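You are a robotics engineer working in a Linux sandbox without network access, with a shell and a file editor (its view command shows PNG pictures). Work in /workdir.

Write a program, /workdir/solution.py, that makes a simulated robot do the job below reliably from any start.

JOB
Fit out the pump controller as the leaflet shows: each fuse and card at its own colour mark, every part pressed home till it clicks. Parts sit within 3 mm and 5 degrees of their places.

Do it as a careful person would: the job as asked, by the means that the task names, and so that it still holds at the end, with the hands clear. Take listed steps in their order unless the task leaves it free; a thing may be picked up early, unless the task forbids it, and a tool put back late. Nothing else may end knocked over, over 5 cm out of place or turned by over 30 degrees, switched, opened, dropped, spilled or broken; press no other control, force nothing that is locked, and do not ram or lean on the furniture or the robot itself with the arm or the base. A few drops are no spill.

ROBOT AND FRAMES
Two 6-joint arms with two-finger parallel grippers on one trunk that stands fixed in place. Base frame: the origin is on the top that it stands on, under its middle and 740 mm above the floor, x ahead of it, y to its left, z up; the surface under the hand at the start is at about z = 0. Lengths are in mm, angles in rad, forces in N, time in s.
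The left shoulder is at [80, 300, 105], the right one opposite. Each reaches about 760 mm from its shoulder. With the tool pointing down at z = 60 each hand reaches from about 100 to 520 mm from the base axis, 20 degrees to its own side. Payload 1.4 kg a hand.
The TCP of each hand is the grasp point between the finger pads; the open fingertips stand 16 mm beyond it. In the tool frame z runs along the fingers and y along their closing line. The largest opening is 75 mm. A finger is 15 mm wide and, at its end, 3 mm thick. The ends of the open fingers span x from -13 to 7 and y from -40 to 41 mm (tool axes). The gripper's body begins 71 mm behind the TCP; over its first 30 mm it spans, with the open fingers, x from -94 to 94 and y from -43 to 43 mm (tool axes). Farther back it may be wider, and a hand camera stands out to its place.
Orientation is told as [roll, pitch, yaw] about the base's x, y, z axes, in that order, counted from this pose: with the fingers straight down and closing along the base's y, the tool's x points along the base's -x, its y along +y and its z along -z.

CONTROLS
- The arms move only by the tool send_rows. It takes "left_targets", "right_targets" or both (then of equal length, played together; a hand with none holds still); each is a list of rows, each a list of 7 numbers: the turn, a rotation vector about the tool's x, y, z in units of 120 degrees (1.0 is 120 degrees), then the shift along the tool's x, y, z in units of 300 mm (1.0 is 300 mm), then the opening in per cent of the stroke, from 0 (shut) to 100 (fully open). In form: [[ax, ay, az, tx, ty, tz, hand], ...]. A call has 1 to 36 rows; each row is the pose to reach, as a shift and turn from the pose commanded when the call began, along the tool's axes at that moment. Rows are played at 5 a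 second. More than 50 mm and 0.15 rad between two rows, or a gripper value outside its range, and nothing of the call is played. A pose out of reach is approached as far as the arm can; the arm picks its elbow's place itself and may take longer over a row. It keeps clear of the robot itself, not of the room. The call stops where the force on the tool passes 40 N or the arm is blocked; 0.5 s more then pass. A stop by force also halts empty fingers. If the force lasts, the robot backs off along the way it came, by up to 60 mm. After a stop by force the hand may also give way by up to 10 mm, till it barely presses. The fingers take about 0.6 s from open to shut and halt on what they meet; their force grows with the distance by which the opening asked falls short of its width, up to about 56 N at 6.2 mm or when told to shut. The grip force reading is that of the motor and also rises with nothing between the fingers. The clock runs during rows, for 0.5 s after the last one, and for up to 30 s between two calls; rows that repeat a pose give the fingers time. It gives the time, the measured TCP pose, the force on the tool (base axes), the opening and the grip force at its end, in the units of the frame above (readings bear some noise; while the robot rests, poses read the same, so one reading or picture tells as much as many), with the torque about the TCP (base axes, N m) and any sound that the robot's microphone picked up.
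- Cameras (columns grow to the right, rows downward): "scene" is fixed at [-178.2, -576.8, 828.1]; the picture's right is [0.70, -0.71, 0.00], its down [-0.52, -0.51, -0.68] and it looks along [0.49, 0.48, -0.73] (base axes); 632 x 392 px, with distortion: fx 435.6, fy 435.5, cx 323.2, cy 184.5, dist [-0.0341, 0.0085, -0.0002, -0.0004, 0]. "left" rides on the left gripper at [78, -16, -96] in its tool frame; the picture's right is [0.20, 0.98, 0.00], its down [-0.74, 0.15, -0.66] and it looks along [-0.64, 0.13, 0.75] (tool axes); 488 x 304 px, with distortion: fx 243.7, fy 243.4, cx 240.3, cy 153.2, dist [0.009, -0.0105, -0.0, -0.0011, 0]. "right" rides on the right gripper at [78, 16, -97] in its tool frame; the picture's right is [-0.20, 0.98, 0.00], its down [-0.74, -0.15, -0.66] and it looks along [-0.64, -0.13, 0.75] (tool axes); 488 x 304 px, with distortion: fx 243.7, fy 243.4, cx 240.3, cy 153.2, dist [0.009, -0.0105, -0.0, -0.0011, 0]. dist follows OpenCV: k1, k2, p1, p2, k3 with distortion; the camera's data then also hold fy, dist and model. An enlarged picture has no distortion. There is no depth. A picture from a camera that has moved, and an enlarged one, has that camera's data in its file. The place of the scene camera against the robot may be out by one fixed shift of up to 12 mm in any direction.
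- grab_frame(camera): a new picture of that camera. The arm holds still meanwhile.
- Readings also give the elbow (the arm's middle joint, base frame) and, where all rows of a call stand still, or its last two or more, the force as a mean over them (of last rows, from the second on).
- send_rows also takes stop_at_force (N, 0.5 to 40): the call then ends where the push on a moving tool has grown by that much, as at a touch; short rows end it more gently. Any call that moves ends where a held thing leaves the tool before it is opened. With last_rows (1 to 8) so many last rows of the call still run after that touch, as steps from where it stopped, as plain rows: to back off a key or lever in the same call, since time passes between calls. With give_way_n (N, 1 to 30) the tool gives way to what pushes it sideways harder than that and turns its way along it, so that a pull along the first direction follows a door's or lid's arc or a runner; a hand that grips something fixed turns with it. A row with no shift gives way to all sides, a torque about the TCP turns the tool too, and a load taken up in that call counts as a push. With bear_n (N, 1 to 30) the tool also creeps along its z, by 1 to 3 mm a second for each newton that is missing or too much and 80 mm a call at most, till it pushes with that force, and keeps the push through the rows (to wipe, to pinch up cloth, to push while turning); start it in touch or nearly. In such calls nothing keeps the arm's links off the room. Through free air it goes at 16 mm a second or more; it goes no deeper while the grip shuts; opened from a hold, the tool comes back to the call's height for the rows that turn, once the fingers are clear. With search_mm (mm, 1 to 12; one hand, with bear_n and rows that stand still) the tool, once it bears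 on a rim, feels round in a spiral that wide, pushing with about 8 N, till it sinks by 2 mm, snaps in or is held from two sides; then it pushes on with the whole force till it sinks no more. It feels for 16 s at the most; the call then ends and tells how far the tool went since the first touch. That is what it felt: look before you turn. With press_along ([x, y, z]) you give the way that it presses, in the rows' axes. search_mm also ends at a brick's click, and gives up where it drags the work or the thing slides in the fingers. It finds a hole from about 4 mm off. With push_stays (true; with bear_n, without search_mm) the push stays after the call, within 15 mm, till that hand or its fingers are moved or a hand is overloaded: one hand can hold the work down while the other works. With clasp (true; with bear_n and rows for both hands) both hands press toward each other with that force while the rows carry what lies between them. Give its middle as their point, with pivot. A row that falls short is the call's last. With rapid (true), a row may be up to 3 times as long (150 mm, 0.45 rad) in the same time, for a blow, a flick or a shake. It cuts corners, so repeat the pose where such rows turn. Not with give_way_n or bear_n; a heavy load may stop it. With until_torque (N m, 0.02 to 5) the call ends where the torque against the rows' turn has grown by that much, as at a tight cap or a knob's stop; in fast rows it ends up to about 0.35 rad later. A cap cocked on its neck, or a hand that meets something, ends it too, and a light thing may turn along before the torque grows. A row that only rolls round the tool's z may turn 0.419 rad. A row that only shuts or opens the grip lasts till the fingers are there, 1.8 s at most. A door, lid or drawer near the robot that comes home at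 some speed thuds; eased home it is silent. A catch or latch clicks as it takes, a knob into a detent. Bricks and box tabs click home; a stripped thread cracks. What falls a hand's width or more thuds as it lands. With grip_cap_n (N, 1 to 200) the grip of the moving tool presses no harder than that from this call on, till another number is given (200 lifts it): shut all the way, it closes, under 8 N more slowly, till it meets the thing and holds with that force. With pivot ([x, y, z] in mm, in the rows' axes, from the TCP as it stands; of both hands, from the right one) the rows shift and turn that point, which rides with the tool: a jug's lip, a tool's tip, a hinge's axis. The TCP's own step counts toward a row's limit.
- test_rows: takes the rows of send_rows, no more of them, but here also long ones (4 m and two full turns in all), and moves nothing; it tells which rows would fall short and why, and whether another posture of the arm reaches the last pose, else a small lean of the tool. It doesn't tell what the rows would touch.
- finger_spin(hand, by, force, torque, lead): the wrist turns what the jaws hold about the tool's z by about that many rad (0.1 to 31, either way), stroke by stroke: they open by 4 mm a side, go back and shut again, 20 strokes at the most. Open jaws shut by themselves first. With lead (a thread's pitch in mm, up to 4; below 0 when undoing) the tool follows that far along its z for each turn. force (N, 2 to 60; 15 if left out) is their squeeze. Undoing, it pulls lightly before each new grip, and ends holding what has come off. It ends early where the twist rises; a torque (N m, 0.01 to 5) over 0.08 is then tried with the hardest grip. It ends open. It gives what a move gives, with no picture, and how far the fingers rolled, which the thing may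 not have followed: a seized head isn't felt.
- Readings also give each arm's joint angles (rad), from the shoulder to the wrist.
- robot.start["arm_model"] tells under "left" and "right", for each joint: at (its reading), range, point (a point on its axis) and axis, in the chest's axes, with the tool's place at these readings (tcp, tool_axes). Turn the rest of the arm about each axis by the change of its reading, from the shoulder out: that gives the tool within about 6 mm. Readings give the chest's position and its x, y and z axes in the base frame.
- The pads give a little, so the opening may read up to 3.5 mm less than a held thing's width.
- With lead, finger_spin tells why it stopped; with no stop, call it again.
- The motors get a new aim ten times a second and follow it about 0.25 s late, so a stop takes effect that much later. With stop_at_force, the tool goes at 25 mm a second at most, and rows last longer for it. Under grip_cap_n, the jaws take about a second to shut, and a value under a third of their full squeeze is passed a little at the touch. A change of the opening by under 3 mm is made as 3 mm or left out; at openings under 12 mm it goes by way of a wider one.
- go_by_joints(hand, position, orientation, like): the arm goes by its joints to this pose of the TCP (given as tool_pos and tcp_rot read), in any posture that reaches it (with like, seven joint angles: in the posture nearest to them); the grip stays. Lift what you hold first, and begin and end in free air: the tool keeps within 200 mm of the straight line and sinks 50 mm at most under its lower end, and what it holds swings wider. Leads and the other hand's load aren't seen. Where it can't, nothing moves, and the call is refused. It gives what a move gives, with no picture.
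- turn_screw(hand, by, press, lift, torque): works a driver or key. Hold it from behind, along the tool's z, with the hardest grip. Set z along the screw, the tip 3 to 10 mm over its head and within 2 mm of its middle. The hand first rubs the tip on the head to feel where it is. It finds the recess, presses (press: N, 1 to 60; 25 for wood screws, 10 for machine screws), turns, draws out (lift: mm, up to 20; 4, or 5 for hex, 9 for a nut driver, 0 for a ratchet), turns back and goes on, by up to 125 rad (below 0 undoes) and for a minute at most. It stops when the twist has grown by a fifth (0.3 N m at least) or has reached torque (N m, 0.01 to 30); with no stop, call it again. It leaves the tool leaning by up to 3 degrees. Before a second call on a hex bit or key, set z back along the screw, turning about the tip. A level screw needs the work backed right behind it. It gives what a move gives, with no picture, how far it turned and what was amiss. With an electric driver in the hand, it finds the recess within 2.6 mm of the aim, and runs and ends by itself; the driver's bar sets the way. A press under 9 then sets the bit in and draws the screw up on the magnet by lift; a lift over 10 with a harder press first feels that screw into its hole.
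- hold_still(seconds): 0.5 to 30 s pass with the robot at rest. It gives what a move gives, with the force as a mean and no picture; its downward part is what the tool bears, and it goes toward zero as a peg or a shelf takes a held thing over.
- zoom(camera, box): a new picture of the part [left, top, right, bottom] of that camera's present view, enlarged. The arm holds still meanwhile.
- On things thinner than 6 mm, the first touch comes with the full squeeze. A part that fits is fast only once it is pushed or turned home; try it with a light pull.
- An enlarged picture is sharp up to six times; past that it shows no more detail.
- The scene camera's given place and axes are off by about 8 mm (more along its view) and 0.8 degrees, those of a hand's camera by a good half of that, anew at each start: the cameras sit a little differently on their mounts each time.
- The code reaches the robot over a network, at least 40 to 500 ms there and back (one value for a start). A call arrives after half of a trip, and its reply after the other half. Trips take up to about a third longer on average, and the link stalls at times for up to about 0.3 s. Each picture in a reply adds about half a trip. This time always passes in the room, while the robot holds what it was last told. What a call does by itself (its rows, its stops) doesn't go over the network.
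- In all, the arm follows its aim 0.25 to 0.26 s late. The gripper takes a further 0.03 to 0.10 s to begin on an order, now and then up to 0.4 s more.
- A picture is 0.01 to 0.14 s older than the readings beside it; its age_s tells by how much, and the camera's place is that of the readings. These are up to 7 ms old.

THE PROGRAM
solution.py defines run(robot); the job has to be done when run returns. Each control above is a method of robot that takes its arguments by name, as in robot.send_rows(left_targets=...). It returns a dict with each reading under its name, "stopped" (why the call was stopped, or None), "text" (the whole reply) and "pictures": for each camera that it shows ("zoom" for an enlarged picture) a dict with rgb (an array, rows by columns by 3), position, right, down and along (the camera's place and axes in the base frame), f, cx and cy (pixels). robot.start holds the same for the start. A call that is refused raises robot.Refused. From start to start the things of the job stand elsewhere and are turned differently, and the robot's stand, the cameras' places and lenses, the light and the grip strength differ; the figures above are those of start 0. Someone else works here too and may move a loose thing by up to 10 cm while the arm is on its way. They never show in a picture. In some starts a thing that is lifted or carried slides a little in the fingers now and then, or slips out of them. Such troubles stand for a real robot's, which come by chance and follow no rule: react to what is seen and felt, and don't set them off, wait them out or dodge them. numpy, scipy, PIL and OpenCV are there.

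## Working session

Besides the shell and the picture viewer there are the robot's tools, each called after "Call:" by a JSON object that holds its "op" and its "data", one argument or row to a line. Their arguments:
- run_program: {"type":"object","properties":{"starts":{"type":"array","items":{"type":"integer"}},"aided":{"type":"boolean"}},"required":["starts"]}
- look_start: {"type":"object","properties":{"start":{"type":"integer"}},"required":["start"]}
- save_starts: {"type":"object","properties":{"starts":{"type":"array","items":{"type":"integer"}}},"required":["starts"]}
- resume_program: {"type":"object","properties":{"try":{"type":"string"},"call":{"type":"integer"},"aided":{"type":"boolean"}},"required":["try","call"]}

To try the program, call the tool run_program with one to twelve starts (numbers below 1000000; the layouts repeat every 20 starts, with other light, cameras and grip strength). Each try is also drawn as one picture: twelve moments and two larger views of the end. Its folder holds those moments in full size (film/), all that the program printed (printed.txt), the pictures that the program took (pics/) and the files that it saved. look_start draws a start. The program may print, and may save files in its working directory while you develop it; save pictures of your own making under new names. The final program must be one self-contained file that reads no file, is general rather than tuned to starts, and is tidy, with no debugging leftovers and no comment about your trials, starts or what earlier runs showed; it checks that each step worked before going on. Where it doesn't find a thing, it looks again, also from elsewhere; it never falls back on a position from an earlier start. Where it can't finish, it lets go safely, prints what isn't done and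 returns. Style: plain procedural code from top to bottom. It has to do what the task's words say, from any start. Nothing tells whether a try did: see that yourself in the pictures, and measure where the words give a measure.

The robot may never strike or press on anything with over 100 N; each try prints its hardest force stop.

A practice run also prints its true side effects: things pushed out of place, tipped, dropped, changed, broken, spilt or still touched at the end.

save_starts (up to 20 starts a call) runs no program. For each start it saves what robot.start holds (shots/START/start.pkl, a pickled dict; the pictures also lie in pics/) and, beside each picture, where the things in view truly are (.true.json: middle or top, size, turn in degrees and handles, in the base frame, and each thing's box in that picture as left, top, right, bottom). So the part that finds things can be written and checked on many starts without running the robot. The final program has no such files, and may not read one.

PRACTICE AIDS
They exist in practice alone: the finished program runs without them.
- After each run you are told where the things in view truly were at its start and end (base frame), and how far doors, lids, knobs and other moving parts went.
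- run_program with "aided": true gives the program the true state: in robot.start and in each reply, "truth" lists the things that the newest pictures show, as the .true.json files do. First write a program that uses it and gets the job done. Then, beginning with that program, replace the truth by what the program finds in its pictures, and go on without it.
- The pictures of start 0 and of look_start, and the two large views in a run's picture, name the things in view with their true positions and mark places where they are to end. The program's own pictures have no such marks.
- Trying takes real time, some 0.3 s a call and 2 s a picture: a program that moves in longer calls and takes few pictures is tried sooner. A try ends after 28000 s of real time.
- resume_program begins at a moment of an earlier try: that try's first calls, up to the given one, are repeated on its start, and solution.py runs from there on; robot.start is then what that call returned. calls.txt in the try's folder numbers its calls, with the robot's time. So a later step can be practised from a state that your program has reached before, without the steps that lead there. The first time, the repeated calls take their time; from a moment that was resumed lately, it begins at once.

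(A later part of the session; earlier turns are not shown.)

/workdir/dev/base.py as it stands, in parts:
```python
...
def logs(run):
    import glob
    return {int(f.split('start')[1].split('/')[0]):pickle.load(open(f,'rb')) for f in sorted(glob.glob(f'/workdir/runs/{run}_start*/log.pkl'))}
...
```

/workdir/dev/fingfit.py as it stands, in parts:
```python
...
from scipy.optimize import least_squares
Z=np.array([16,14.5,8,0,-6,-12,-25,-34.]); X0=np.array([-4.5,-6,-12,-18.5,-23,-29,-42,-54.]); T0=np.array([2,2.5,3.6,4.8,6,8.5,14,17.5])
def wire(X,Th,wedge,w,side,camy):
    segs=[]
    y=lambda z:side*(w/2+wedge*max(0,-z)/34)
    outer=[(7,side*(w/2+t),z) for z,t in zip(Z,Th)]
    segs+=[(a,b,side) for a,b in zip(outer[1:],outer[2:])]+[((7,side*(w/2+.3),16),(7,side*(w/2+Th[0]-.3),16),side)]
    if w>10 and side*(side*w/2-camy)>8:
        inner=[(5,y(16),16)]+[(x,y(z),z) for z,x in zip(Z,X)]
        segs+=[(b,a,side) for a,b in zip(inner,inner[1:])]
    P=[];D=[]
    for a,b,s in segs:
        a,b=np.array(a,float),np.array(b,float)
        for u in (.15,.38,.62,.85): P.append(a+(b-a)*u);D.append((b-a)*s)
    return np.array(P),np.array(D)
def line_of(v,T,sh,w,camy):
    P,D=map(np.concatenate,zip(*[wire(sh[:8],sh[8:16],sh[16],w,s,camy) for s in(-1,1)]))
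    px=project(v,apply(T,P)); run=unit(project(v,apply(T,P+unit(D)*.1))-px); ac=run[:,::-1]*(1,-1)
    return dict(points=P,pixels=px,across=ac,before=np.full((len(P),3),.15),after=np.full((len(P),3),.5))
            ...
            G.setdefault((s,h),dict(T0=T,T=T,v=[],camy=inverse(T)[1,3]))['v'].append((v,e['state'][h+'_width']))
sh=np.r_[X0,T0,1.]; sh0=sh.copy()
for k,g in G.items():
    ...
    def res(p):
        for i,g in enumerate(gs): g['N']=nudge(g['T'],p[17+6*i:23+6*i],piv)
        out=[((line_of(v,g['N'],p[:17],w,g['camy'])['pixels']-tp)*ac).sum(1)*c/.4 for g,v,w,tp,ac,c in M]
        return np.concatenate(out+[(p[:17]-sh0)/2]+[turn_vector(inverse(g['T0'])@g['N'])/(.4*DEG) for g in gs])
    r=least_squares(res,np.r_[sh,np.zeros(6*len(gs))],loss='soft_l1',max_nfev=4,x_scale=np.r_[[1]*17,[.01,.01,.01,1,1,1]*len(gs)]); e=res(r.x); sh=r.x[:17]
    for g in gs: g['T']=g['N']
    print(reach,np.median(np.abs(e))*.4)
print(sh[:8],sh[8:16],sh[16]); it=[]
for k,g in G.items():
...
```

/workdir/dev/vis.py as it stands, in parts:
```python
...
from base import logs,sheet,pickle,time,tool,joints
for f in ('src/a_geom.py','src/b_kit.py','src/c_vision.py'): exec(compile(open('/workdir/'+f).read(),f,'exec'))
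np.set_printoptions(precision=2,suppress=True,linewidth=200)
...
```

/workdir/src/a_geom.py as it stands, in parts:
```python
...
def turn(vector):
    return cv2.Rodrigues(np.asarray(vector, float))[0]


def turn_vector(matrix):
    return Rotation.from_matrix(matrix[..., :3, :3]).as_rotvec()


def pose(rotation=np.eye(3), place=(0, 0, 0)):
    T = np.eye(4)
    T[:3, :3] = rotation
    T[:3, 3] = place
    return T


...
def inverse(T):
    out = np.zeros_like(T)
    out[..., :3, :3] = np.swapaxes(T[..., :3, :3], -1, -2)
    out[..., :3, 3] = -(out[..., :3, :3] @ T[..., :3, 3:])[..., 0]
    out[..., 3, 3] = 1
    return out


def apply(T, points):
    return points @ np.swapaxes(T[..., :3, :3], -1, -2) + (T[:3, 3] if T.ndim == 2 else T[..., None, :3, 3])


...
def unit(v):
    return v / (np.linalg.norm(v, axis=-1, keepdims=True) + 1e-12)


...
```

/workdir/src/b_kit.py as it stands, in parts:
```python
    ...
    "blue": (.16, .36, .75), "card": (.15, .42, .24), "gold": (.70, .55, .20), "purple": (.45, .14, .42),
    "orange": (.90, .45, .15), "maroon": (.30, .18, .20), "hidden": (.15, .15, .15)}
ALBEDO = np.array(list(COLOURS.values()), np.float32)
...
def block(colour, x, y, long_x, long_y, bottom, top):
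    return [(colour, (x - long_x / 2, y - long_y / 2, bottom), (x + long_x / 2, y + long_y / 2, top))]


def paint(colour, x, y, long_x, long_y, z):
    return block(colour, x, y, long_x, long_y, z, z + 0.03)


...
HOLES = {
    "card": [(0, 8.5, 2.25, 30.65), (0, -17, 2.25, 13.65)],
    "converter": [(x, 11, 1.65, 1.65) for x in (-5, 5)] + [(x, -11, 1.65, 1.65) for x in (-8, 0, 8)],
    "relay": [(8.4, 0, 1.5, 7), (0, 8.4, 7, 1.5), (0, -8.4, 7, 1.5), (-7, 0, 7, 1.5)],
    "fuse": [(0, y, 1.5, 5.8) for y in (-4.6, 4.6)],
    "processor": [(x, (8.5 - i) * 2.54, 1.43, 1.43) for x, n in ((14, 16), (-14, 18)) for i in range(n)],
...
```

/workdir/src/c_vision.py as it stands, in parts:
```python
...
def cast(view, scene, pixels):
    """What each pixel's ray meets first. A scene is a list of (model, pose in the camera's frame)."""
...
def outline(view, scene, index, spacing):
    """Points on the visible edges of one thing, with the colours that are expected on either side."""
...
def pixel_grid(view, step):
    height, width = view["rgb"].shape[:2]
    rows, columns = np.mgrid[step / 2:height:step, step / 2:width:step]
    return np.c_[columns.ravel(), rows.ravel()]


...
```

View /workdir/v/a.png

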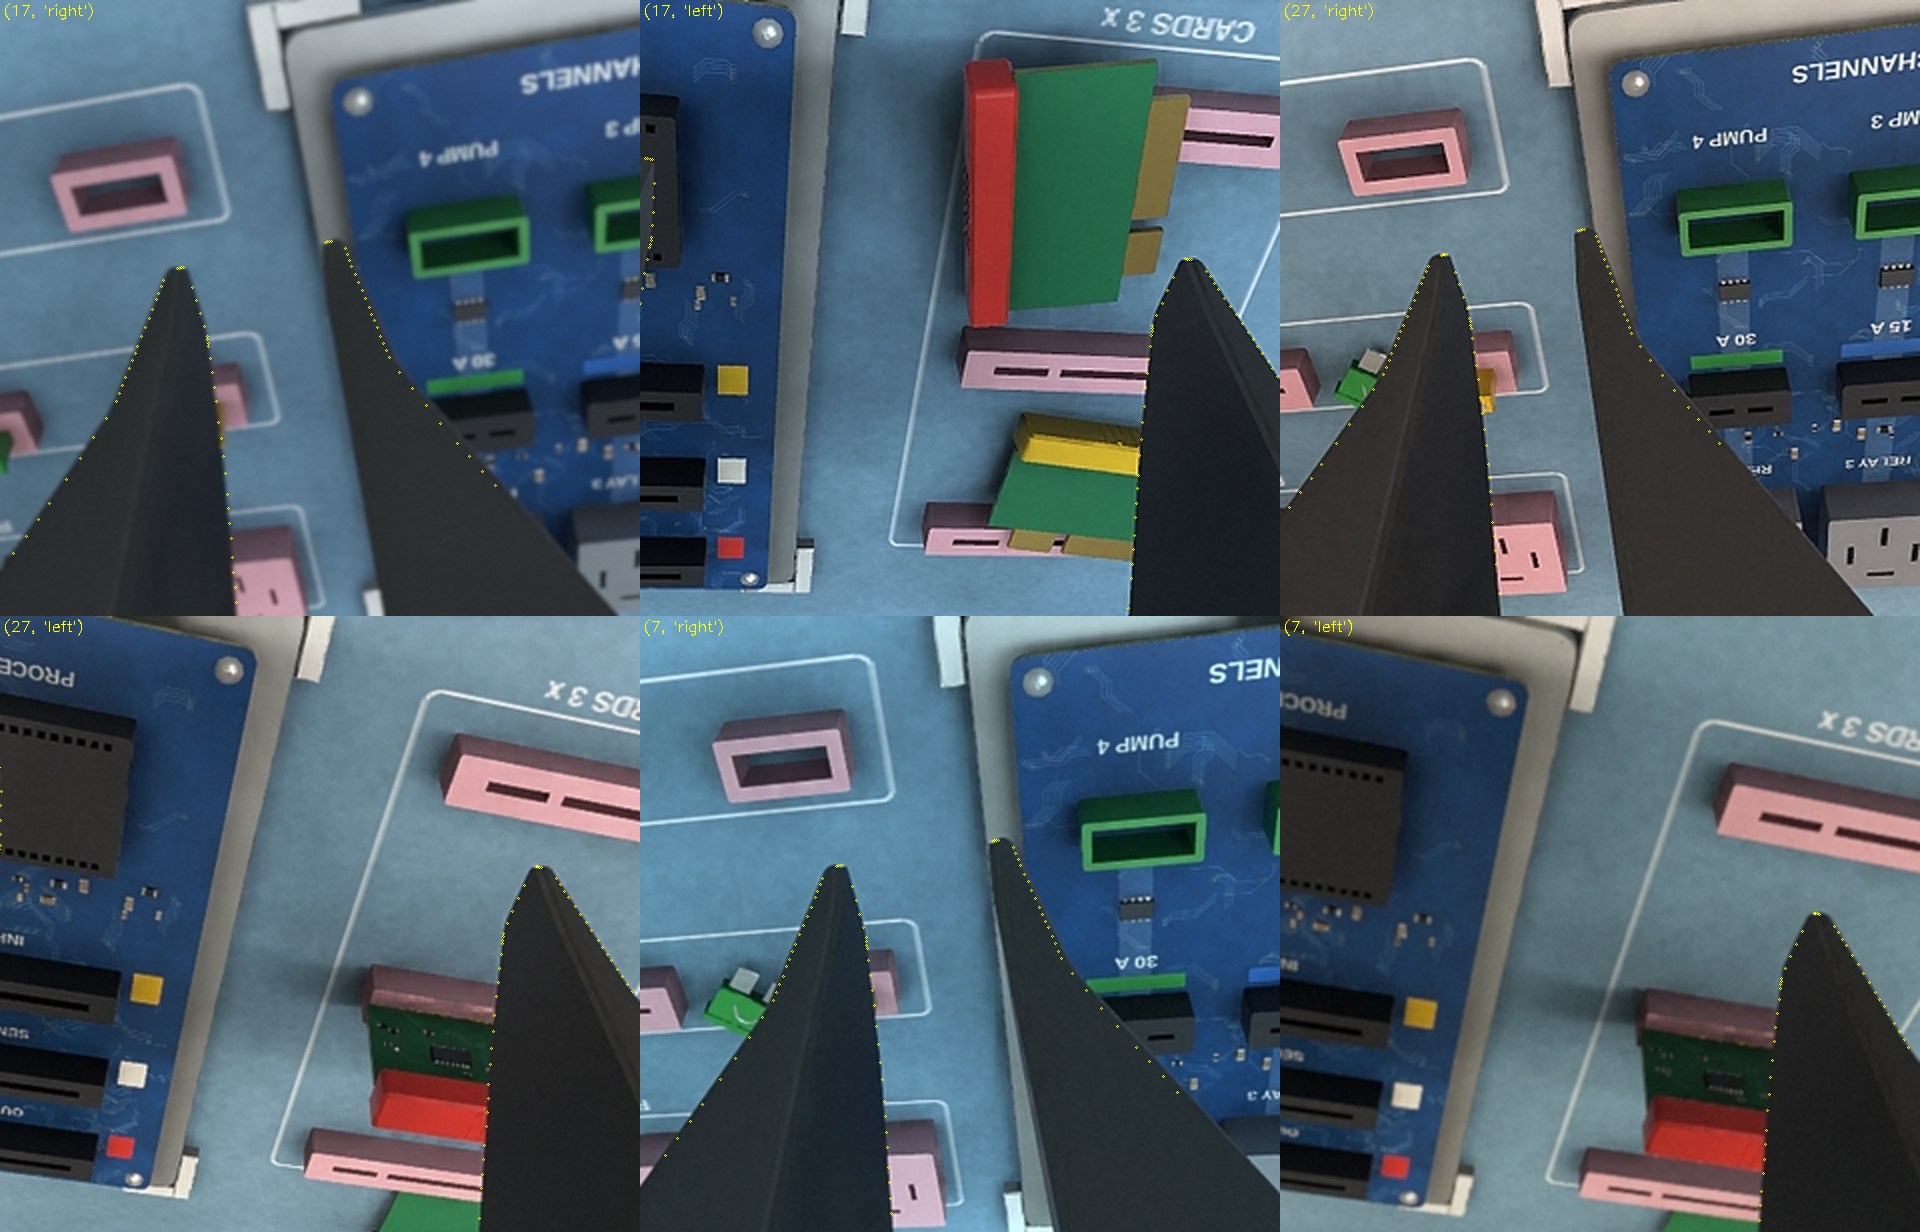

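```bash
cd /workdir/dev; python - <<'EOF'
s=open('fingfit.py').read()
s=s.replace("Z=np.array([16,14.5,8,0,-6,-12,-25,-34.])","Z=np.array([16,14.5,8,0,-8,-16,-25,-34.])").replace("X0=np.array([-4.5,-6,-12,-18.5,-23,-29,-42,-54.]); T0=np.array([2,2.5,3.6,4.8,6,8.5,14,17.5])","X0=np.array([-4.5,-6,-12,-18.5,-25,-33,-42,-54.]); T0=np.array([1.8,2.7,3.6,4.8,6,9,13,17])")
s=s.replace("outer=[(7,side*(w/2+t),z) for z,t in zip(Z,Th)]","outer=[(7-wedge[1]*(16-z)/50,side*(w/2+t),z) for z,t in zip(Z,Th)]").replace("wedge*max(0,-z)/34","wedge[0]*max(0,-z)/34").replace("sh[16],w,s,camy","sh[16:],w,s,camy")
s=s.replace("np.r_[X0,T0,1.]","np.r_[X0,T0,1.,2.]").replace("17+6*i:23+6*i","18+6*i:24+6*i").replace("p[:17]","p[:18]").replace("[1]*17","[1]*18").replace("r.x[:17]","r.x[:18]").replace("sh[8:16],sh[16])","sh[8:16],sh[16:])").replace("/(.4*DEG) for g in gs])","/(.4*DEG) for g in gs]+[sum(turn_vector(inverse(g['T0'])@g['N']) for g in gs)/(.1*DEG)]*30)")
open('fingfit.py','w').write(s)
EOF
python fingfit.py | tail -13
```

```text
6 0.5823664063386756
4 0.35775360340635576
3 0.23833514398653521
3 0.23111287127018798
2 0.1603404615457279
2 0.13416149017068718
[ -3.91  -5.53 -11.37 -17.89 -25.08 -32.63 -41.88 -54.  ] [ 1.71  2.95  3.83  5.13  6.1   8.14 11.68 15.24] [ 2.33 -2.01]
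(17, 'right') [ 0.42 -0.08 -0.32] [-0.4  -2.25 -4.74] [ 78.26  16.8  -92.41]
(17, 'left') [-0.16  0.06  0.28] [3.84 0.82 1.71] [ 75.4  -16.97 -97.86]
(27, 'right') [ 0.45  0.04 -0.38] [-5.17 -5.8   6.05] [  82.46   21.18 -102.63]
(27, 'left') [-0.01 -0.04  0.34] [ 4.85 -2.37  2.57] [ 74.47 -15.45 -98.17]
(7, 'right') [-0.41 -0.36  0.19] [ 3.23  3.7  -6.56] [ 74.34  13.9  -89.98]
(7, 'left') [-0.31  0.38 -0.08] [-1.6  -1.37 -2.89] [ 79.86 -14.64 -92.97]
```

```bash
cd /workdir
cat > dev/parts0.py <<'EOF'
def side_paint(colour,x,y0,y1,z0,z1): return [(colour,(min(x,x+np.sign(x)*.03),y0,z0),(max(x,x+np.sign(x)*.03),y1,z1))]
PP={
'fuse':dict(bx=4.4,by=18,bz=10,hx=5.2,hy=19.1,hz=12.3,lx=.8,ly=5.2,lz=6.7,lc=4.6),
'plug':dict(tx=6.4,ty=18.8,tz=8,x0=-9,x1=5,by=20.3,bz=15,sx=-1,sw=3.4,wz=6.5,ww=3.4,sp=5.0),
'relay':dict(ox=0,b=26,bz=2.5,c=25.4,cz=26,lt=.8,lw=6.3,lz=11,la=8.4,lb=8.4,lc=-7,sx=-9.3,sw=2.2,sl=16),
'card':dict(t=1.6,py=63,pz=27,hx=12,hy=64,hz=36,lz=8,l1=30,l2=13,c1=8.5,c2=-17,hc=0),
'converter':dict(bx=25,by=32,bz=12,pw=1,pz=8,lx=22,ly=29,sw=3.5),
'wireless':dict(x0=-15,x1=19,by=25,bz=1.6,c0=-14.5,c1=5,cy=16,cz=8,pw=.8,pz=8),
'processor':dict(bx=34,y0=-28,y1=28,bz=1.6,kx=22,ky=40,kz=10,lx=15,ly=16,pw=.8,pz=8,ux=8,u0=22,u1=29,uz=5,kh=3.65),
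'cooler':dict(bx=22,by=38,bz=2,ft=1.2,fz=15,pw=3,pz=6)}
def part_rows(kind,p,own='red'):
    if kind=='fuse': return block(own,0,0,p['bx'],p['by'],0,p['bz'])+block(own,0,0,p['hx'],p['hy'],p['bz'],p['hz'])+sum([block('steel',0,s*p['lc'],p['lx'],p['ly'],-p['lz'],0) for s in(-1,1)],[])
    if kind=='plug':
        R=block('green',0,0,p['tx'],p['ty'],-p['tz'],0)+block('green',(p['x0']+p['x1'])/2,0,p['x1']-p['x0'],p['by'],0,p['bz'])
        for i in range(4):
            y=(i-1.5)*p['sp']; R+=paint('pit',p['sx'],y,p['sw'],p['sw'],p['bz'])+side_paint('pit',p['x0'],y-p['ww']/2,y+p['ww']/2,p['wz']-p['ww']/2,p['wz']+p['ww']/2)
        return R
    if kind=='relay':
        R=block('grey',p['ox'],0,p['b'],p['b'],0,p['bz'])+block('black',p['ox'],0,p['c'],p['c'],p['bz'],p['cz'])+paint('orange',p['sx'],0,p['sw'],p['sl'],p['cz'])
        for x,y,a,b in((p['la'],0,'lt','lw'),(0,p['lb'],'lw','lt'),(0,-p['lb'],'lw','lt'),(p['lc'],0,'lw','lt')): R+=block('steel',x,y,p[a],p[b],-p['lz'],0)
        return R
    if kind=='card':
        R=block('card',0,0,p['t'],p['py'],0,p['pz'])+block(own,p['hc'],0,p['hx'],p['hy'],p['pz'],p['hz'])
        return R+block('gold',0,p['c1'],p['t'],p['l1'],-p['lz'],0)+block('gold',0,p['c2'],p['t'],p['l2'],-p['lz'],0)
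    def pins(k): return sum([block('gold',x,y,p['pw'],p['pw'],-p['pz'],0) for x,y,_,_ in HOLES[k]],[])
    if kind=='converter':
        return block('grey',0,0,p['bx'],p['by'],0,p['bz'])+paint('white',0,-p['sw']/2,p['lx'],p['ly']-p['sw'],p['bz'])+paint('blue',0,(p['ly']-p['sw'])/2,p['lx'],p['sw'],p['bz'])+pins(kind)
    if kind=='wireless':
        c=((p['c0']+p['c1'])/2,0,p['c1']-p['c0'],p['cy'])
        return block('purple',(p['x0']+p['x1'])/2,0,p['x1']-p['x0'],p['by'],0,p['bz'])+block('purple',*c,p['bz'],p['cz'])+paint('steel',*c,p['cz'])+pins(kind)
    if kind=='processor':
        R=block('card',0,(p['y0']+p['y1'])/2,p['bx'],p['y1']-p['y0'],0,p['bz'])+block('black',0,0,p['kx'],p['ky'],p['bz'],p['kz'])+paint('steel',0,0,p['lx'],p['ly'],p['kz'])
        return R+sum([paint('hole',0,y,p['kh'],p['kh'],p['kz']) for y in(-15.5,15.5)],[])+block('steel',0,(p['u0']+p['u1'])/2,p['ux'],p['u1']-p['u0'],p['bz'],p['uz'])+pins(kind)
    if kind=='cooler':
        return block('brass',0,0,p['bx'],p['by'],0,p['bz'])+sum([block('brass',0,(i-4)*(p['by']-p['ft'])/8,p['bx'],p['ft'],p['bz'],p['fz']) for i in range(9)],[])+sum([block('black',0,y,p['pw'],p['pw'],-p['pz'],0) for y in(-15.5,15.5)],[])
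EOF
python - <<'EOF'
s=open('src/b_kit.py').read()
s=s.replace('''"maroon": (.30, .18, .20), "hidden"''','''"maroon": (.30, .18, .20), "brass": (.50, .38, .12), "pit": (.12, .22, .12),
    "hidden"''')
open('src/b_kit.py','w').write(s)
EOF
cat > src/e_find.py <<'EOF'
# ---------------------------------------------------------------- finding a part's pose in a picture

CELLS, MARGIN, SPINS = 24, 7, 24
TEMPLATES = {}


def sphere(count):
    z = (np.arange(count) + 0.5) * 2 / count - 1
    angle = np.arange(count) * np.pi * (3 - 5 ** 0.5)
    return np.c_[np.sqrt(1 - z * z) * np.cos(angle), np.sqrt(1 - z * z) * np.sin(angle), z]


def facing(direction):
    """Axes whose z runs along a direction."""
    x = unit(np.cross(EY if abs(direction[1]) < 0.9 else EX, direction))
    return np.array([x, np.cross(direction, x), direction]).T


def likelihood(tone, colour):
    miss = (tone - TONE_MEAN[colour])[..., None, :] @ TONE_SCALE[colour]
    return TONE_HEIGHT[colour] * (1 + (miss[..., 0, :] ** 2).sum(-1) / 8) ** -5.5 + 2e-4


def pooled(image, factor):
    return cv2.resize(image, None, fx=1 / factor, fy=1 / factor, interpolation=cv2.INTER_AREA).reshape(
        image.shape[0] // factor, image.shape[1] // factor, -1)


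def templates(name):
    """A part's colours and edge directions on a coarse grid, as seen from all round."""
    model = MODELS[name]
    colours = list(dict.fromkeys(model["colour"]))
    kind = name.split()[-1]
    if kind not in TEMPLATES:
        cell, fine = np.linalg.norm(model["size"]) / (CELLS - 1), CELLS * 2
        view = dict(f=600 / cell, c=np.full(2, (fine - 1) / 2), rgb=np.zeros((fine, fine)), up=-EZ)
        pixels, turns, maps = pixel_grid(view, 1) - 0.5, [facing(d).T for d in sphere(220)], []
        for R in turns:
            scene = [(model, pose(R, 300 * EZ - R @ model["middle"]))]
            seen = cast(view, scene, pixels)["colour"].reshape(fine, fine, 1)
            line = outline(dict(view, f=view["f"] * 4, c=view["c"] * 4 + 1.5, rgb=np.zeros((fine * 4, fine * 4))), scene, 0, 3)
            edges = np.zeros((CELLS, CELLS, 4), np.float32)
            u, v = (line["pixels"] // 8).astype(int).T
            way = np.round(np.arctan2(line["across"][:, 1], line["across"][:, 0]) / (np.pi / 4)).astype(int) % 4
            np.add.at(edges, (v, u, way), 0.4)
            maps.append(np.dstack([pooled((seen == colours).astype(np.float32), 2), np.minimum(edges, 1)]).ravel())
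        TEMPLATES[kind] = cell, np.array(turns), np.array(maps, np.float16)
    return colours, *TEMPLATES[kind]


def evidence(view, colours):
    """For each pixel of the halved picture: how much better these colours fit than what is known to be there."""
    maps = [np.log(likelihood(view["tone"], colour) / view["known"]) * view["open"] for colour in colours]
    return np.clip(np.stack(maps, -1), -3, 3).astype(np.float32)


def rough_poses(view, name, place, count):
    """The poses near a place at which a part's templates fit best; half of them lie flat on a face."""
    colours, cell, turns, maps = templates(name)
    model, camera = MODELS[name], view["camera"]
    centre = apply(inverse(camera), place)
    distance, side = np.linalg.norm(centre), CELLS + 2 * MARGIN
    K = np.array([[view["f"], 0, view["c"][0]], [0, view["f"], view["c"][1]], [0, 0, 1]])
    step = cell / 3 / distance
    patch = np.array([[step, 0, -step * (side * 3 - 1) / 2], [0, step, -step * (side * 3 - 1) / 2], [0, 0, 1]])
    blur = max(0.3, 0.4 * step * view["f"])
    image = cv2.GaussianBlur(np.sqrt(view["image"] + 0.02), (0, 0), blur)
    votes = [cv2.GaussianBlur(layer, (0, 0), blur / 2) for layer in cv2.split(evidence(view, colours))]
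    halve = np.array([[0.5, 0, -0.25], [0, 0.5, -0.25], [0, 0, 1]])
    maps, scores, shifts, frames = maps.astype(np.float32), [], [], []
    for spin in np.arange(SPINS) * 2 * np.pi / SPINS:
        axes = facing(centre / distance) @ turn(spin * EZ)

        def warped(layer, to_layer, border):
            return cv2.warpPerspective(layer, to_layer @ axes @ patch, (side * 3, side * 3),
                                       flags=cv2.WARP_INVERSE_MAP | cv2.INTER_LINEAR, borderMode=border)

        small = warped(image, K, cv2.BORDER_REPLICATE)
        gx, gy = cv2.Sobel(small, -1, 1, 0) / 8, cv2.Sobel(small, -1, 0, 1) / 8
        along, skew, total = (gx * gx - gy * gy).sum(2), (2 * gx * gy).sum(2), (gx * gx + gy * gy).sum(2)
        edges = np.maximum(np.dstack([along, skew, -along, -skew]), 0) / (total + 0.02 ** 2)[..., None]
        edges = 2.5 * (pooled(cv2.dilate(edges, np.ones((3, 3))), 3) - 0.25)
        edges *= pooled(warped(view["open"], halve @ K, cv2.BORDER_CONSTANT), 3)
        features = np.dstack([pooled(warped(layer, halve @ K, cv2.BORDER_CONSTANT), 3) for layer in votes] + [edges])
        windows = np.lib.stride_tricks.sliding_window_view(features, (CELLS, CELLS, features.shape[2]))
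        score = maps @ windows.reshape((2 * MARGIN + 1) ** 2, -1).T
        scores.append(score.max(1))
        shifts.append(score.argmax(1))
        frames.append(camera[:3, :3] @ axes)
    scores, shifts = np.ravel(scores), np.ravel(shifts)
    rotations = (np.array(frames)[:, None] @ turns).reshape(-1, 3, 3)
    flat = np.abs(rotations[:, 2]).max(1) > np.cos(13 * DEG)
    chosen, found = [], []
    for n in range(count):
        free = np.ones(len(scores), bool) if n % 2 else flat.copy()
        for R in chosen:
            for twin in model["twins"]:
                free &= np.einsum("nij,ij->n", rotations, R @ twin[:3, :3]) < 1 + 2 * np.cos(25 * DEG)
        best = np.where(free, scores, -1e9).argmax()
        row, column = divmod(shifts[best], 2 * MARGIN + 1)
        ray = frames[best // len(turns)] @ ((column - MARGIN) * cell, (row - MARGIN) * cell, distance)
        chosen.append(rotations[best])
        found.append((scores[best] * cell ** 2, pose(rotations[best], camera[:3, 3] + ray - rotations[best] @ model["middle"])))
    return found
EOF
```

```text
(no output)
```

```bash
cd /workdir/dev; cat > t.py <<'EOF'
from vis import *
for run in('006','007'):
 for s,d in logs(run).items():
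    log=d['log']; out=[]
    for i,e in enumerate(log):
        if e['tag'].startswith('near') and s in(3,7,17):
            a=e['r']['pictures']['zoom']; b=log[i+1]['r']['pictures']['zoom']; k=b['f']/a['f']
            A=np.array([[k,0,b['cx']-k*a['cx']],[0,k,b['cy']-k*a['cy']]])
            B=cv2.warpAffine(b['rgb'],A,(488,308),flags=cv2.WARP_INVERSE_MAP|cv2.INTER_LINEAR).astype(np.float32)
            Aa=cv2.GaussianBlur(a['rgb'].astype(np.float32),(0,0),4);B=cv2.GaussianBlur(B,(0,0),4)
            r=np.log((Aa+1)/(B+1)).reshape(-1,3); l=B.mean(2).ravel()
            out.append(np.r_[np.median(r,0),np.median(r[l<np.percentile(l,10)]),np.median(r[l>np.percentile(l,90)])])
    if out: print(run,s);print(np.array(out)[:7])
EOF
python t.py
```

```text
006 17
[[ 0.04  0.04  0.04  0.06  0.03]
 [-0.06 -0.06 -0.05 -0.05 -0.06]
 [ 0.14  0.14  0.13  0.24  0.11]
 [ 0.03  0.03  0.02  0.04  0.02]
 [ 0.17  0.18  0.17  0.15  0.18]
 [ 0.03  0.03  0.03 -0.01  0.04]
 [-0.26 -0.25 -0.24 -0.22 -0.25]]
006 3
[[ 0.05  0.05  0.05  0.05  0.05]
 [ 0.09  0.09  0.09  0.09  0.09]
 [ 0.09  0.09  0.09  0.12  0.09]
 [ 0.    0.    0.   -0.    0.01]
 [ 0.05  0.05  0.05  0.07  0.06]
 [ 0.1   0.1   0.1   0.12  0.09]
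 [ 0.74  0.74  0.73  0.88  0.72]]
006 7
[[ 0.02  0.02  0.02  0.02  0.02]
 [ 0.02  0.03  0.03  0.04  0.02]
 [-0.06 -0.06 -0.06 -0.06 -0.07]
 [-0.04 -0.04 -0.04 -0.03 -0.04]
 [ 0.    0.    0.   -0.01 -0.01]
 [-0.02 -0.02 -0.02 -0.04 -0.04]
 [-0.09 -0.08 -0.08 -0.01 -0.1 ]]
007 17
[[-0.15 -0.14 -0.14 -0.   -0.15]
 [ 0.1   0.1   0.09  0.22  0.09]]
007 3
[[ 0.07  0.07  0.07  0.06  0.07]
 [-0.03 -0.03 -0.03 -0.03 -0.03]
 [-0.02 -0.02 -0.02 -0.03 -0.02]
 [ 0.01  0.01  0.01  0.01  0.01]
 [-0.05 -0.04 -0.05 -0.05 -0.04]
 [-0.03 -0.03 -0.03 -0.04 -0.03]
 [-0.03 -0.02 -0.02 -0.03 -0.03]]
007 7
[[-0.01 -0.01 -0.01  0.03 -0.  ]
 [-0.04 -0.04 -0.04 -0.   -0.05]]
```

```bash
cd /workdir; ls -la . src dev runs; cat src/a_geom.py src/b_kit.py
```

```text
.:
total 44
drwxr-xr-x  9 agent agent 4096 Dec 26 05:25 .
drwxr-xr-x 22 root  root  4096 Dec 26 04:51 ..
drwxr-xr-x  3 agent agent 4096 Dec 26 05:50 dev
drwxr-xr-x  2 agent agent 4096 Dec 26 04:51 pics
drwxr-xr-x 16 agent agent 4096 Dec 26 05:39 runs
drwxr-xr-x 26 agent agent 4096 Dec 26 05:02 shots
-rw-r--r--  1 agent agent 2077 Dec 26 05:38 solution.py
drwxr-xr-x  2 agent agent 4096 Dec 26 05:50 src
drwxr-xr-x  3 agent agent 4096 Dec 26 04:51 start0
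drwxr-xr-x  2 agent agent 4096 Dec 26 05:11 v

dev:
total 840
drwxr-xr-x 3 agent agent   4096 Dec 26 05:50 .
drwxr-xr-x 9 agent agent   4096 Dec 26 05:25 ..
drwxr-xr-x 2 agent agent   4096 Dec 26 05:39 __pycache__
-rw-r--r-- 1 agent agent   1616 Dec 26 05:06 arms.pkl
-rw-r--r-- 1 agent agent   5832 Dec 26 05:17 base.py
-rw-r--r-- 1 agent agent   2006 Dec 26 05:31 board.pkl
-rw-r--r-- 1 agent agent   2470 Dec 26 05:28 bundle.py
-rw-r--r-- 1 agent agent   3497 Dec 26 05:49 fingfit.py
-rw-r--r-- 1 agent agent   2222 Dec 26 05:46 kin1.py
-rw-r--r-- 1 agent agent  75222 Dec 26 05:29 kitfit.pkl
-rw-r--r-- 1 agent agent    945 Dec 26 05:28 kitfit.py
-rw-r--r-- 1 agent agent  76571 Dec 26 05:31 kitfit2.pkl
-rw-r--r-- 1 agent agent   1642 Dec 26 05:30 kitfit2.py
-rw-r--r-- 1 agent agent  76268 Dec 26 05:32 kitfit3.pkl
-rw-r--r-- 1 agent agent   1081 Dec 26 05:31 kitfit3.py
-rw-r--r-- 1 agent agent  66256 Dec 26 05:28 loc0.pkl
-rw-r--r-- 1 agent agent    884 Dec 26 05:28 loc0.py
-rw-r--r-- 1 agent agent 458527 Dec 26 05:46 loc1.pkl
-rw-r--r-- 1 agent agent   1460 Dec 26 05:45 loc1.py
-rw-r--r-- 1 agent agent   2766 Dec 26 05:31 mat.pkl
-rw-r--r-- 1 agent agent   6918 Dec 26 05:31 model0.py
-rw-r--r-- 1 agent agent   1151 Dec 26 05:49 mounts.pkl
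-rw-r--r-- 1 agent agent   1057 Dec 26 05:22 ortho.py
-rw-r--r-- 1 agent agent   3202 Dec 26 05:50 parts0.py
-rw-r--r-- 1 agent agent    770 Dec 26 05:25 scams.pkl
-rw-r--r-- 1 agent agent    807 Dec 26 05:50 t.py
-rw-r--r-- 1 agent agent   1207 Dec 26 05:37 vis.py

runs:
total 64
drwxr-xr-x 16 agent agent 4096 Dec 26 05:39 .
drwxr-xr-x  9 agent agent 4096 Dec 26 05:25 ..
drwxr-xr-x  3 agent agent 4096 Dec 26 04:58 002_start1
drwxr-xr-x  4 agent agent 4096 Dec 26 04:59 003_start7
drwxr-xr-x  4 agent agent 4096 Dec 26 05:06 005_start7
drwxr-xr-x  4 agent agent 4096 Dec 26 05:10 006_start1
drwxr-xr-x  4 agent agent 4096 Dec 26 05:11 006_start17
drwxr-xr-x  4 agent agent 4096 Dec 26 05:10 006_start3
drwxr-xr-x  4 agent agent 4096 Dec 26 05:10 006_start7
drwxr-xr-x  4 agent agent 4096 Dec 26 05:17 007_start1
drwxr-xr-x  4 agent agent 4096 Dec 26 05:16 007_start17
drwxr-xr-x  4 agent agent 4096 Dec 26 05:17 007_start3
drwxr-xr-x  4 agent agent 4096 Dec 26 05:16 007_start7
drwxr-xr-x  4 agent agent 4096 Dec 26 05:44 008_start17
drwxr-xr-x  4 agent agent 4096 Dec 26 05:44 008_start27
drwxr-xr-x  4 agent agent 4096 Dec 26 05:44 008_start7

src:
total 40
drwxr-xr-x 2 agent agent  4096 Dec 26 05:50 .
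drwxr-xr-x 9 agent agent  4096 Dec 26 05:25 ..
-rw-r--r-- 1 agent agent  1367 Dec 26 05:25 a_geom.py
-rw-r--r-- 1 agent agent  5125 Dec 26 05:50 b_kit.py
-rw-r--r-- 1 agent agent 10865 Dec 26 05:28 c_vision.py
-rw-r--r-- 1 agent agent  5701 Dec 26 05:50 e_find.py
import itertools

import cv2
import numpy as np
from scipy.spatial.transform import Rotation

EX, EY, EZ = np.eye(3)
DOWN = np.diag([-1.0, 1.0, -1.0])
DEG = np.pi / 180


# ---------------------------------------------------------------- rigid motions

def turn(vector):
    return cv2.Rodrigues(np.asarray(vector, float))[0]


def turn_vector(matrix):
    return Rotation.from_matrix(matrix[..., :3, :3]).as_rotvec()


def pose(rotation=np.eye(3), place=(0, 0, 0)):
    T = np.eye(4)
    T[:3, :3] = rotation
    T[:3, 3] = place
    return T


def shift(x, y=None, z=None):
    return pose(place=x if y is None else (x, y, z))


def inverse(T):
    out = np.zeros_like(T)
    out[..., :3, :3] = np.swapaxes(T[..., :3, :3], -1, -2)
    out[..., :3, 3] = -(out[..., :3, :3] @ T[..., :3, 3:])[..., 0]
    out[..., 3, 3] = 1
    return out


def apply(T, points):
    return points @ np.swapaxes(T[..., :3, :3], -1, -2) + (T[:3, 3] if T.ndim == 2 else T[..., None, :3, 3])


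def about(point, vector):
    R = turn(vector)
    return pose(R, point - R @ point)


def unit(v):
    return v / (np.linalg.norm(v, axis=-1, keepdims=True) + 1e-12)


def gap(A, B, point=np.zeros(3)):
    """Distance (mm) at a body point and angle (degrees) between two poses."""
    return np.linalg.norm(apply(A, point) - apply(B, point)), np.linalg.norm(turn_vector(inverse(A) @ B)) / DEG
# ---------------------------------------------------------------- the kit, as boxes
# The kit's frame has its origin on the bench under the backplane's middle; x points away from the robot.

COLOURS = {
    "table": (.52, .52, .50), "mat": (.38, .53, .62), "pcb": (.16, .28, .50), "pink": (.88, .62, .66),
    "black": (.17, .17, .17), "hole": (.04, .04, .04), "grey": (.52, .52, .54), "steel": (.68, .68, .66),
    "white": (.88, .88, .85), "green": (.28, .62, .28), "red": (.85, .20, .17), "yellow": (.88, .70, .17),
    "blue": (.16, .36, .75), "card": (.15, .42, .24), "gold": (.70, .55, .20), "purple": (.45, .14, .42),
    "orange": (.90, .45, .15), "maroon": (.30, .18, .20), "brass": (.50, .38, .12), "pit": (.12, .22, .12),
    "hidden": (.15, .15, .15)}
ALBEDO = np.array(list(COLOURS.values()), np.float32)
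TABLE, HIDDEN = 0, len(COLOURS) - 1
MAT_TOP, HOLDER_TOP, BOARD_TOP = 8.0, 17.7, 21.3


def block(colour, x, y, long_x, long_y, bottom, top):
    return [(colour, (x - long_x / 2, y - long_y / 2, bottom), (x + long_x / 2, y + long_y / 2, top))]


def paint(colour, x, y, long_x, long_y, z):
    return block(colour, x, y, long_x, long_y, z, z + 0.03)


def frame(colour, x, y, long_x, long_y, wall, bottom, top, corner=0):
    rows = []
    for side in (-1, 1):
        rows += block(colour, x + side * (long_x - wall) / 2, y, wall, long_y - 2 * corner, bottom, top)
        rows += block(colour, x, y + side * (long_y - wall) / 2, long_x - 2 * corner, wall, bottom, top)
    return rows


HOLES = {
    "card": [(0, 8.5, 2.25, 30.65), (0, -17, 2.25, 13.65)],
    "converter": [(x, 11, 1.65, 1.65) for x in (-5, 5)] + [(x, -11, 1.65, 1.65) for x in (-8, 0, 8)],
    "relay": [(8.4, 0, 1.5, 7), (0, 8.4, 7, 1.5), (0, -8.4, 7, 1.5), (-7, 0, 7, 1.5)],
    "fuse": [(0, y, 1.5, 5.8) for y in (-4.6, 4.6)],
    "processor": [(x, (8.5 - i) * 2.54, 1.43, 1.43) for x, n in ((14, 16), (-14, 18)) for i in range(n)],
    "wireless": [((i - 4.5) * 2.54, y, 1.43, 1.43) for y, n in ((9.5, 10), (-9.5, 8)) for i in range(n)],
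    "cooler": [(0, y, 3.65, 3.65) for y in (-15.5, 15.5)]}
FUSE_COLOURS, CARD_COLOURS = ("red", "yellow", "blue", "green"), ("red", "white", "yellow")
CHANNELS = [-14 - 36 * i for i in range(4)]
# Sockets and holders: kind, middle of the top face, size.
SOCKETS = ([("wireless", (-50, 32, 30), (30, 25)), ("converter", (54, 30, 30), (25, 32)),
            ("processor", (-50, 98, 30), (33, 52))]
           + [("fuse", (2, y, 30), (11, 24)) for y in CHANNELS]
           + [("plug", (-50, y, 31.1), (10.7, 23.1)) for y in CHANNELS]
           + [("relay", (54, y, 34), (29.2, 29.2)) for y in CHANNELS]
           + [("card", (x, 98, 31.1), (9, 59.9)) for x in (66, 35, 4)])
HOLDERS = ([("converter", (116.2, 321.7, HOLDER_TOP), (28, 35)), ("processor", (52.4, 321.7, HOLDER_TOP), (36, 55)),
            ("cooler", (-10, 321.5, HOLDER_TOP), (25, 41)), ("wireless", (-73.3, 321.8, HOLDER_TOP), (33, 28))]
           + [("card", (x, 222, HOLDER_TOP), (12.2, 63.1)) for x in (66.8, 0.9, -65)]
           + [(kind, (x, y, HOLDER_TOP), size) for y in (-192, -248, -304, -358) for kind, x, size in
              (("relay", 66.4, (32.6, 32.6)), ("fuse", -5.3, (14, 27.5)), ("plug", -67, (13.8, 26.2)))])
PRINTED_FRAMES = [(116.3, 321.8, 37.2, 49.2), (52.5, 321.8, 45.1, 69.4), (-9.4, 321.8, 35.3, 53.2), (-73.2, 321.8, 45.3, 41.2),
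                  (0.6, 221.9, 161, 81.4), (64.5, -274.9, 47.2, 207.2), (-5.3, -274.9, 31.3, 207.2), (-68.2, -274.9, 33.2, 207.2)]


def socket_rows(kind, place, size, bottom, colour, hole_colour):
    x, y, top = place
    if kind == "plug":
        return frame(colour, x, y, *size, (size[0] - 7.03) / 2, bottom, top)
    rows = block(colour, x, y, *size, bottom, top)
    for dx, dy, long_x, long_y in HOLES[kind]:
        rows += paint(hole_colour, x + dx, y + dy, long_x, long_y, top)
    return rows


def kit_rows():
    rows = block("black", 44.4, 0, 327.6, 768, 0, 7.9) + paint("mat", 44.4, 0, 327.6, 768, 7.94)
    rows += frame("yellow", 44.4, 0, 321.2, 761, 1.8, MAT_TOP, MAT_TOP + 0.03, 5)
    for printed in PRINTED_FRAMES:
        rows += frame("white", *printed, 1.3, MAT_TOP, MAT_TOP + 0.03, 3)
    for a, b in itertools.product((-1, 1), repeat=2):
        rows += block("white", a * 96 - 0.2, b * 147.9, 4.6, 21, MAT_TOP, 12.4)
        rows += block("white", a * 87.85 - 0.2, b * 156.1, 21, 4.6, MAT_TOP, 12.4)
    for holder in HOLDERS:
        rows += socket_rows(*holder, MAT_TOP, "pink", "maroon")
    rows += block("steel", -0.2, 0, 185.1, 305.3, MAT_TOP, 13.4) + block("pcb", -0.1, 0, 169.9, 290, 19.7, BOARD_TOP)
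    for socket in SOCKETS:
        rows += socket_rows(*socket, BOARD_TOP, {"relay": "grey", "plug": "green"}.get(socket[0], "black"), "hole")
    for colour, y in zip(FUSE_COLOURS, CHANNELS):
        rows += paint(colour, -7.05, y, 4.2, 22.2, BOARD_TOP) + paint("black", -27.7, y, 4.5, 7.5, BOARD_TOP)
    for colour, x in zip(CARD_COLOURS, (66, 35, 4)):
        rows += paint(colour, x, 134.5, 9.3, 7.25, BOARD_TOP)
    return rows + paint("black", -11.7, 34, 7.1, 14.4, BOARD_TOP) + block("hidden", 4, 34, 8, 19, BOARD_TOP, 33)
```

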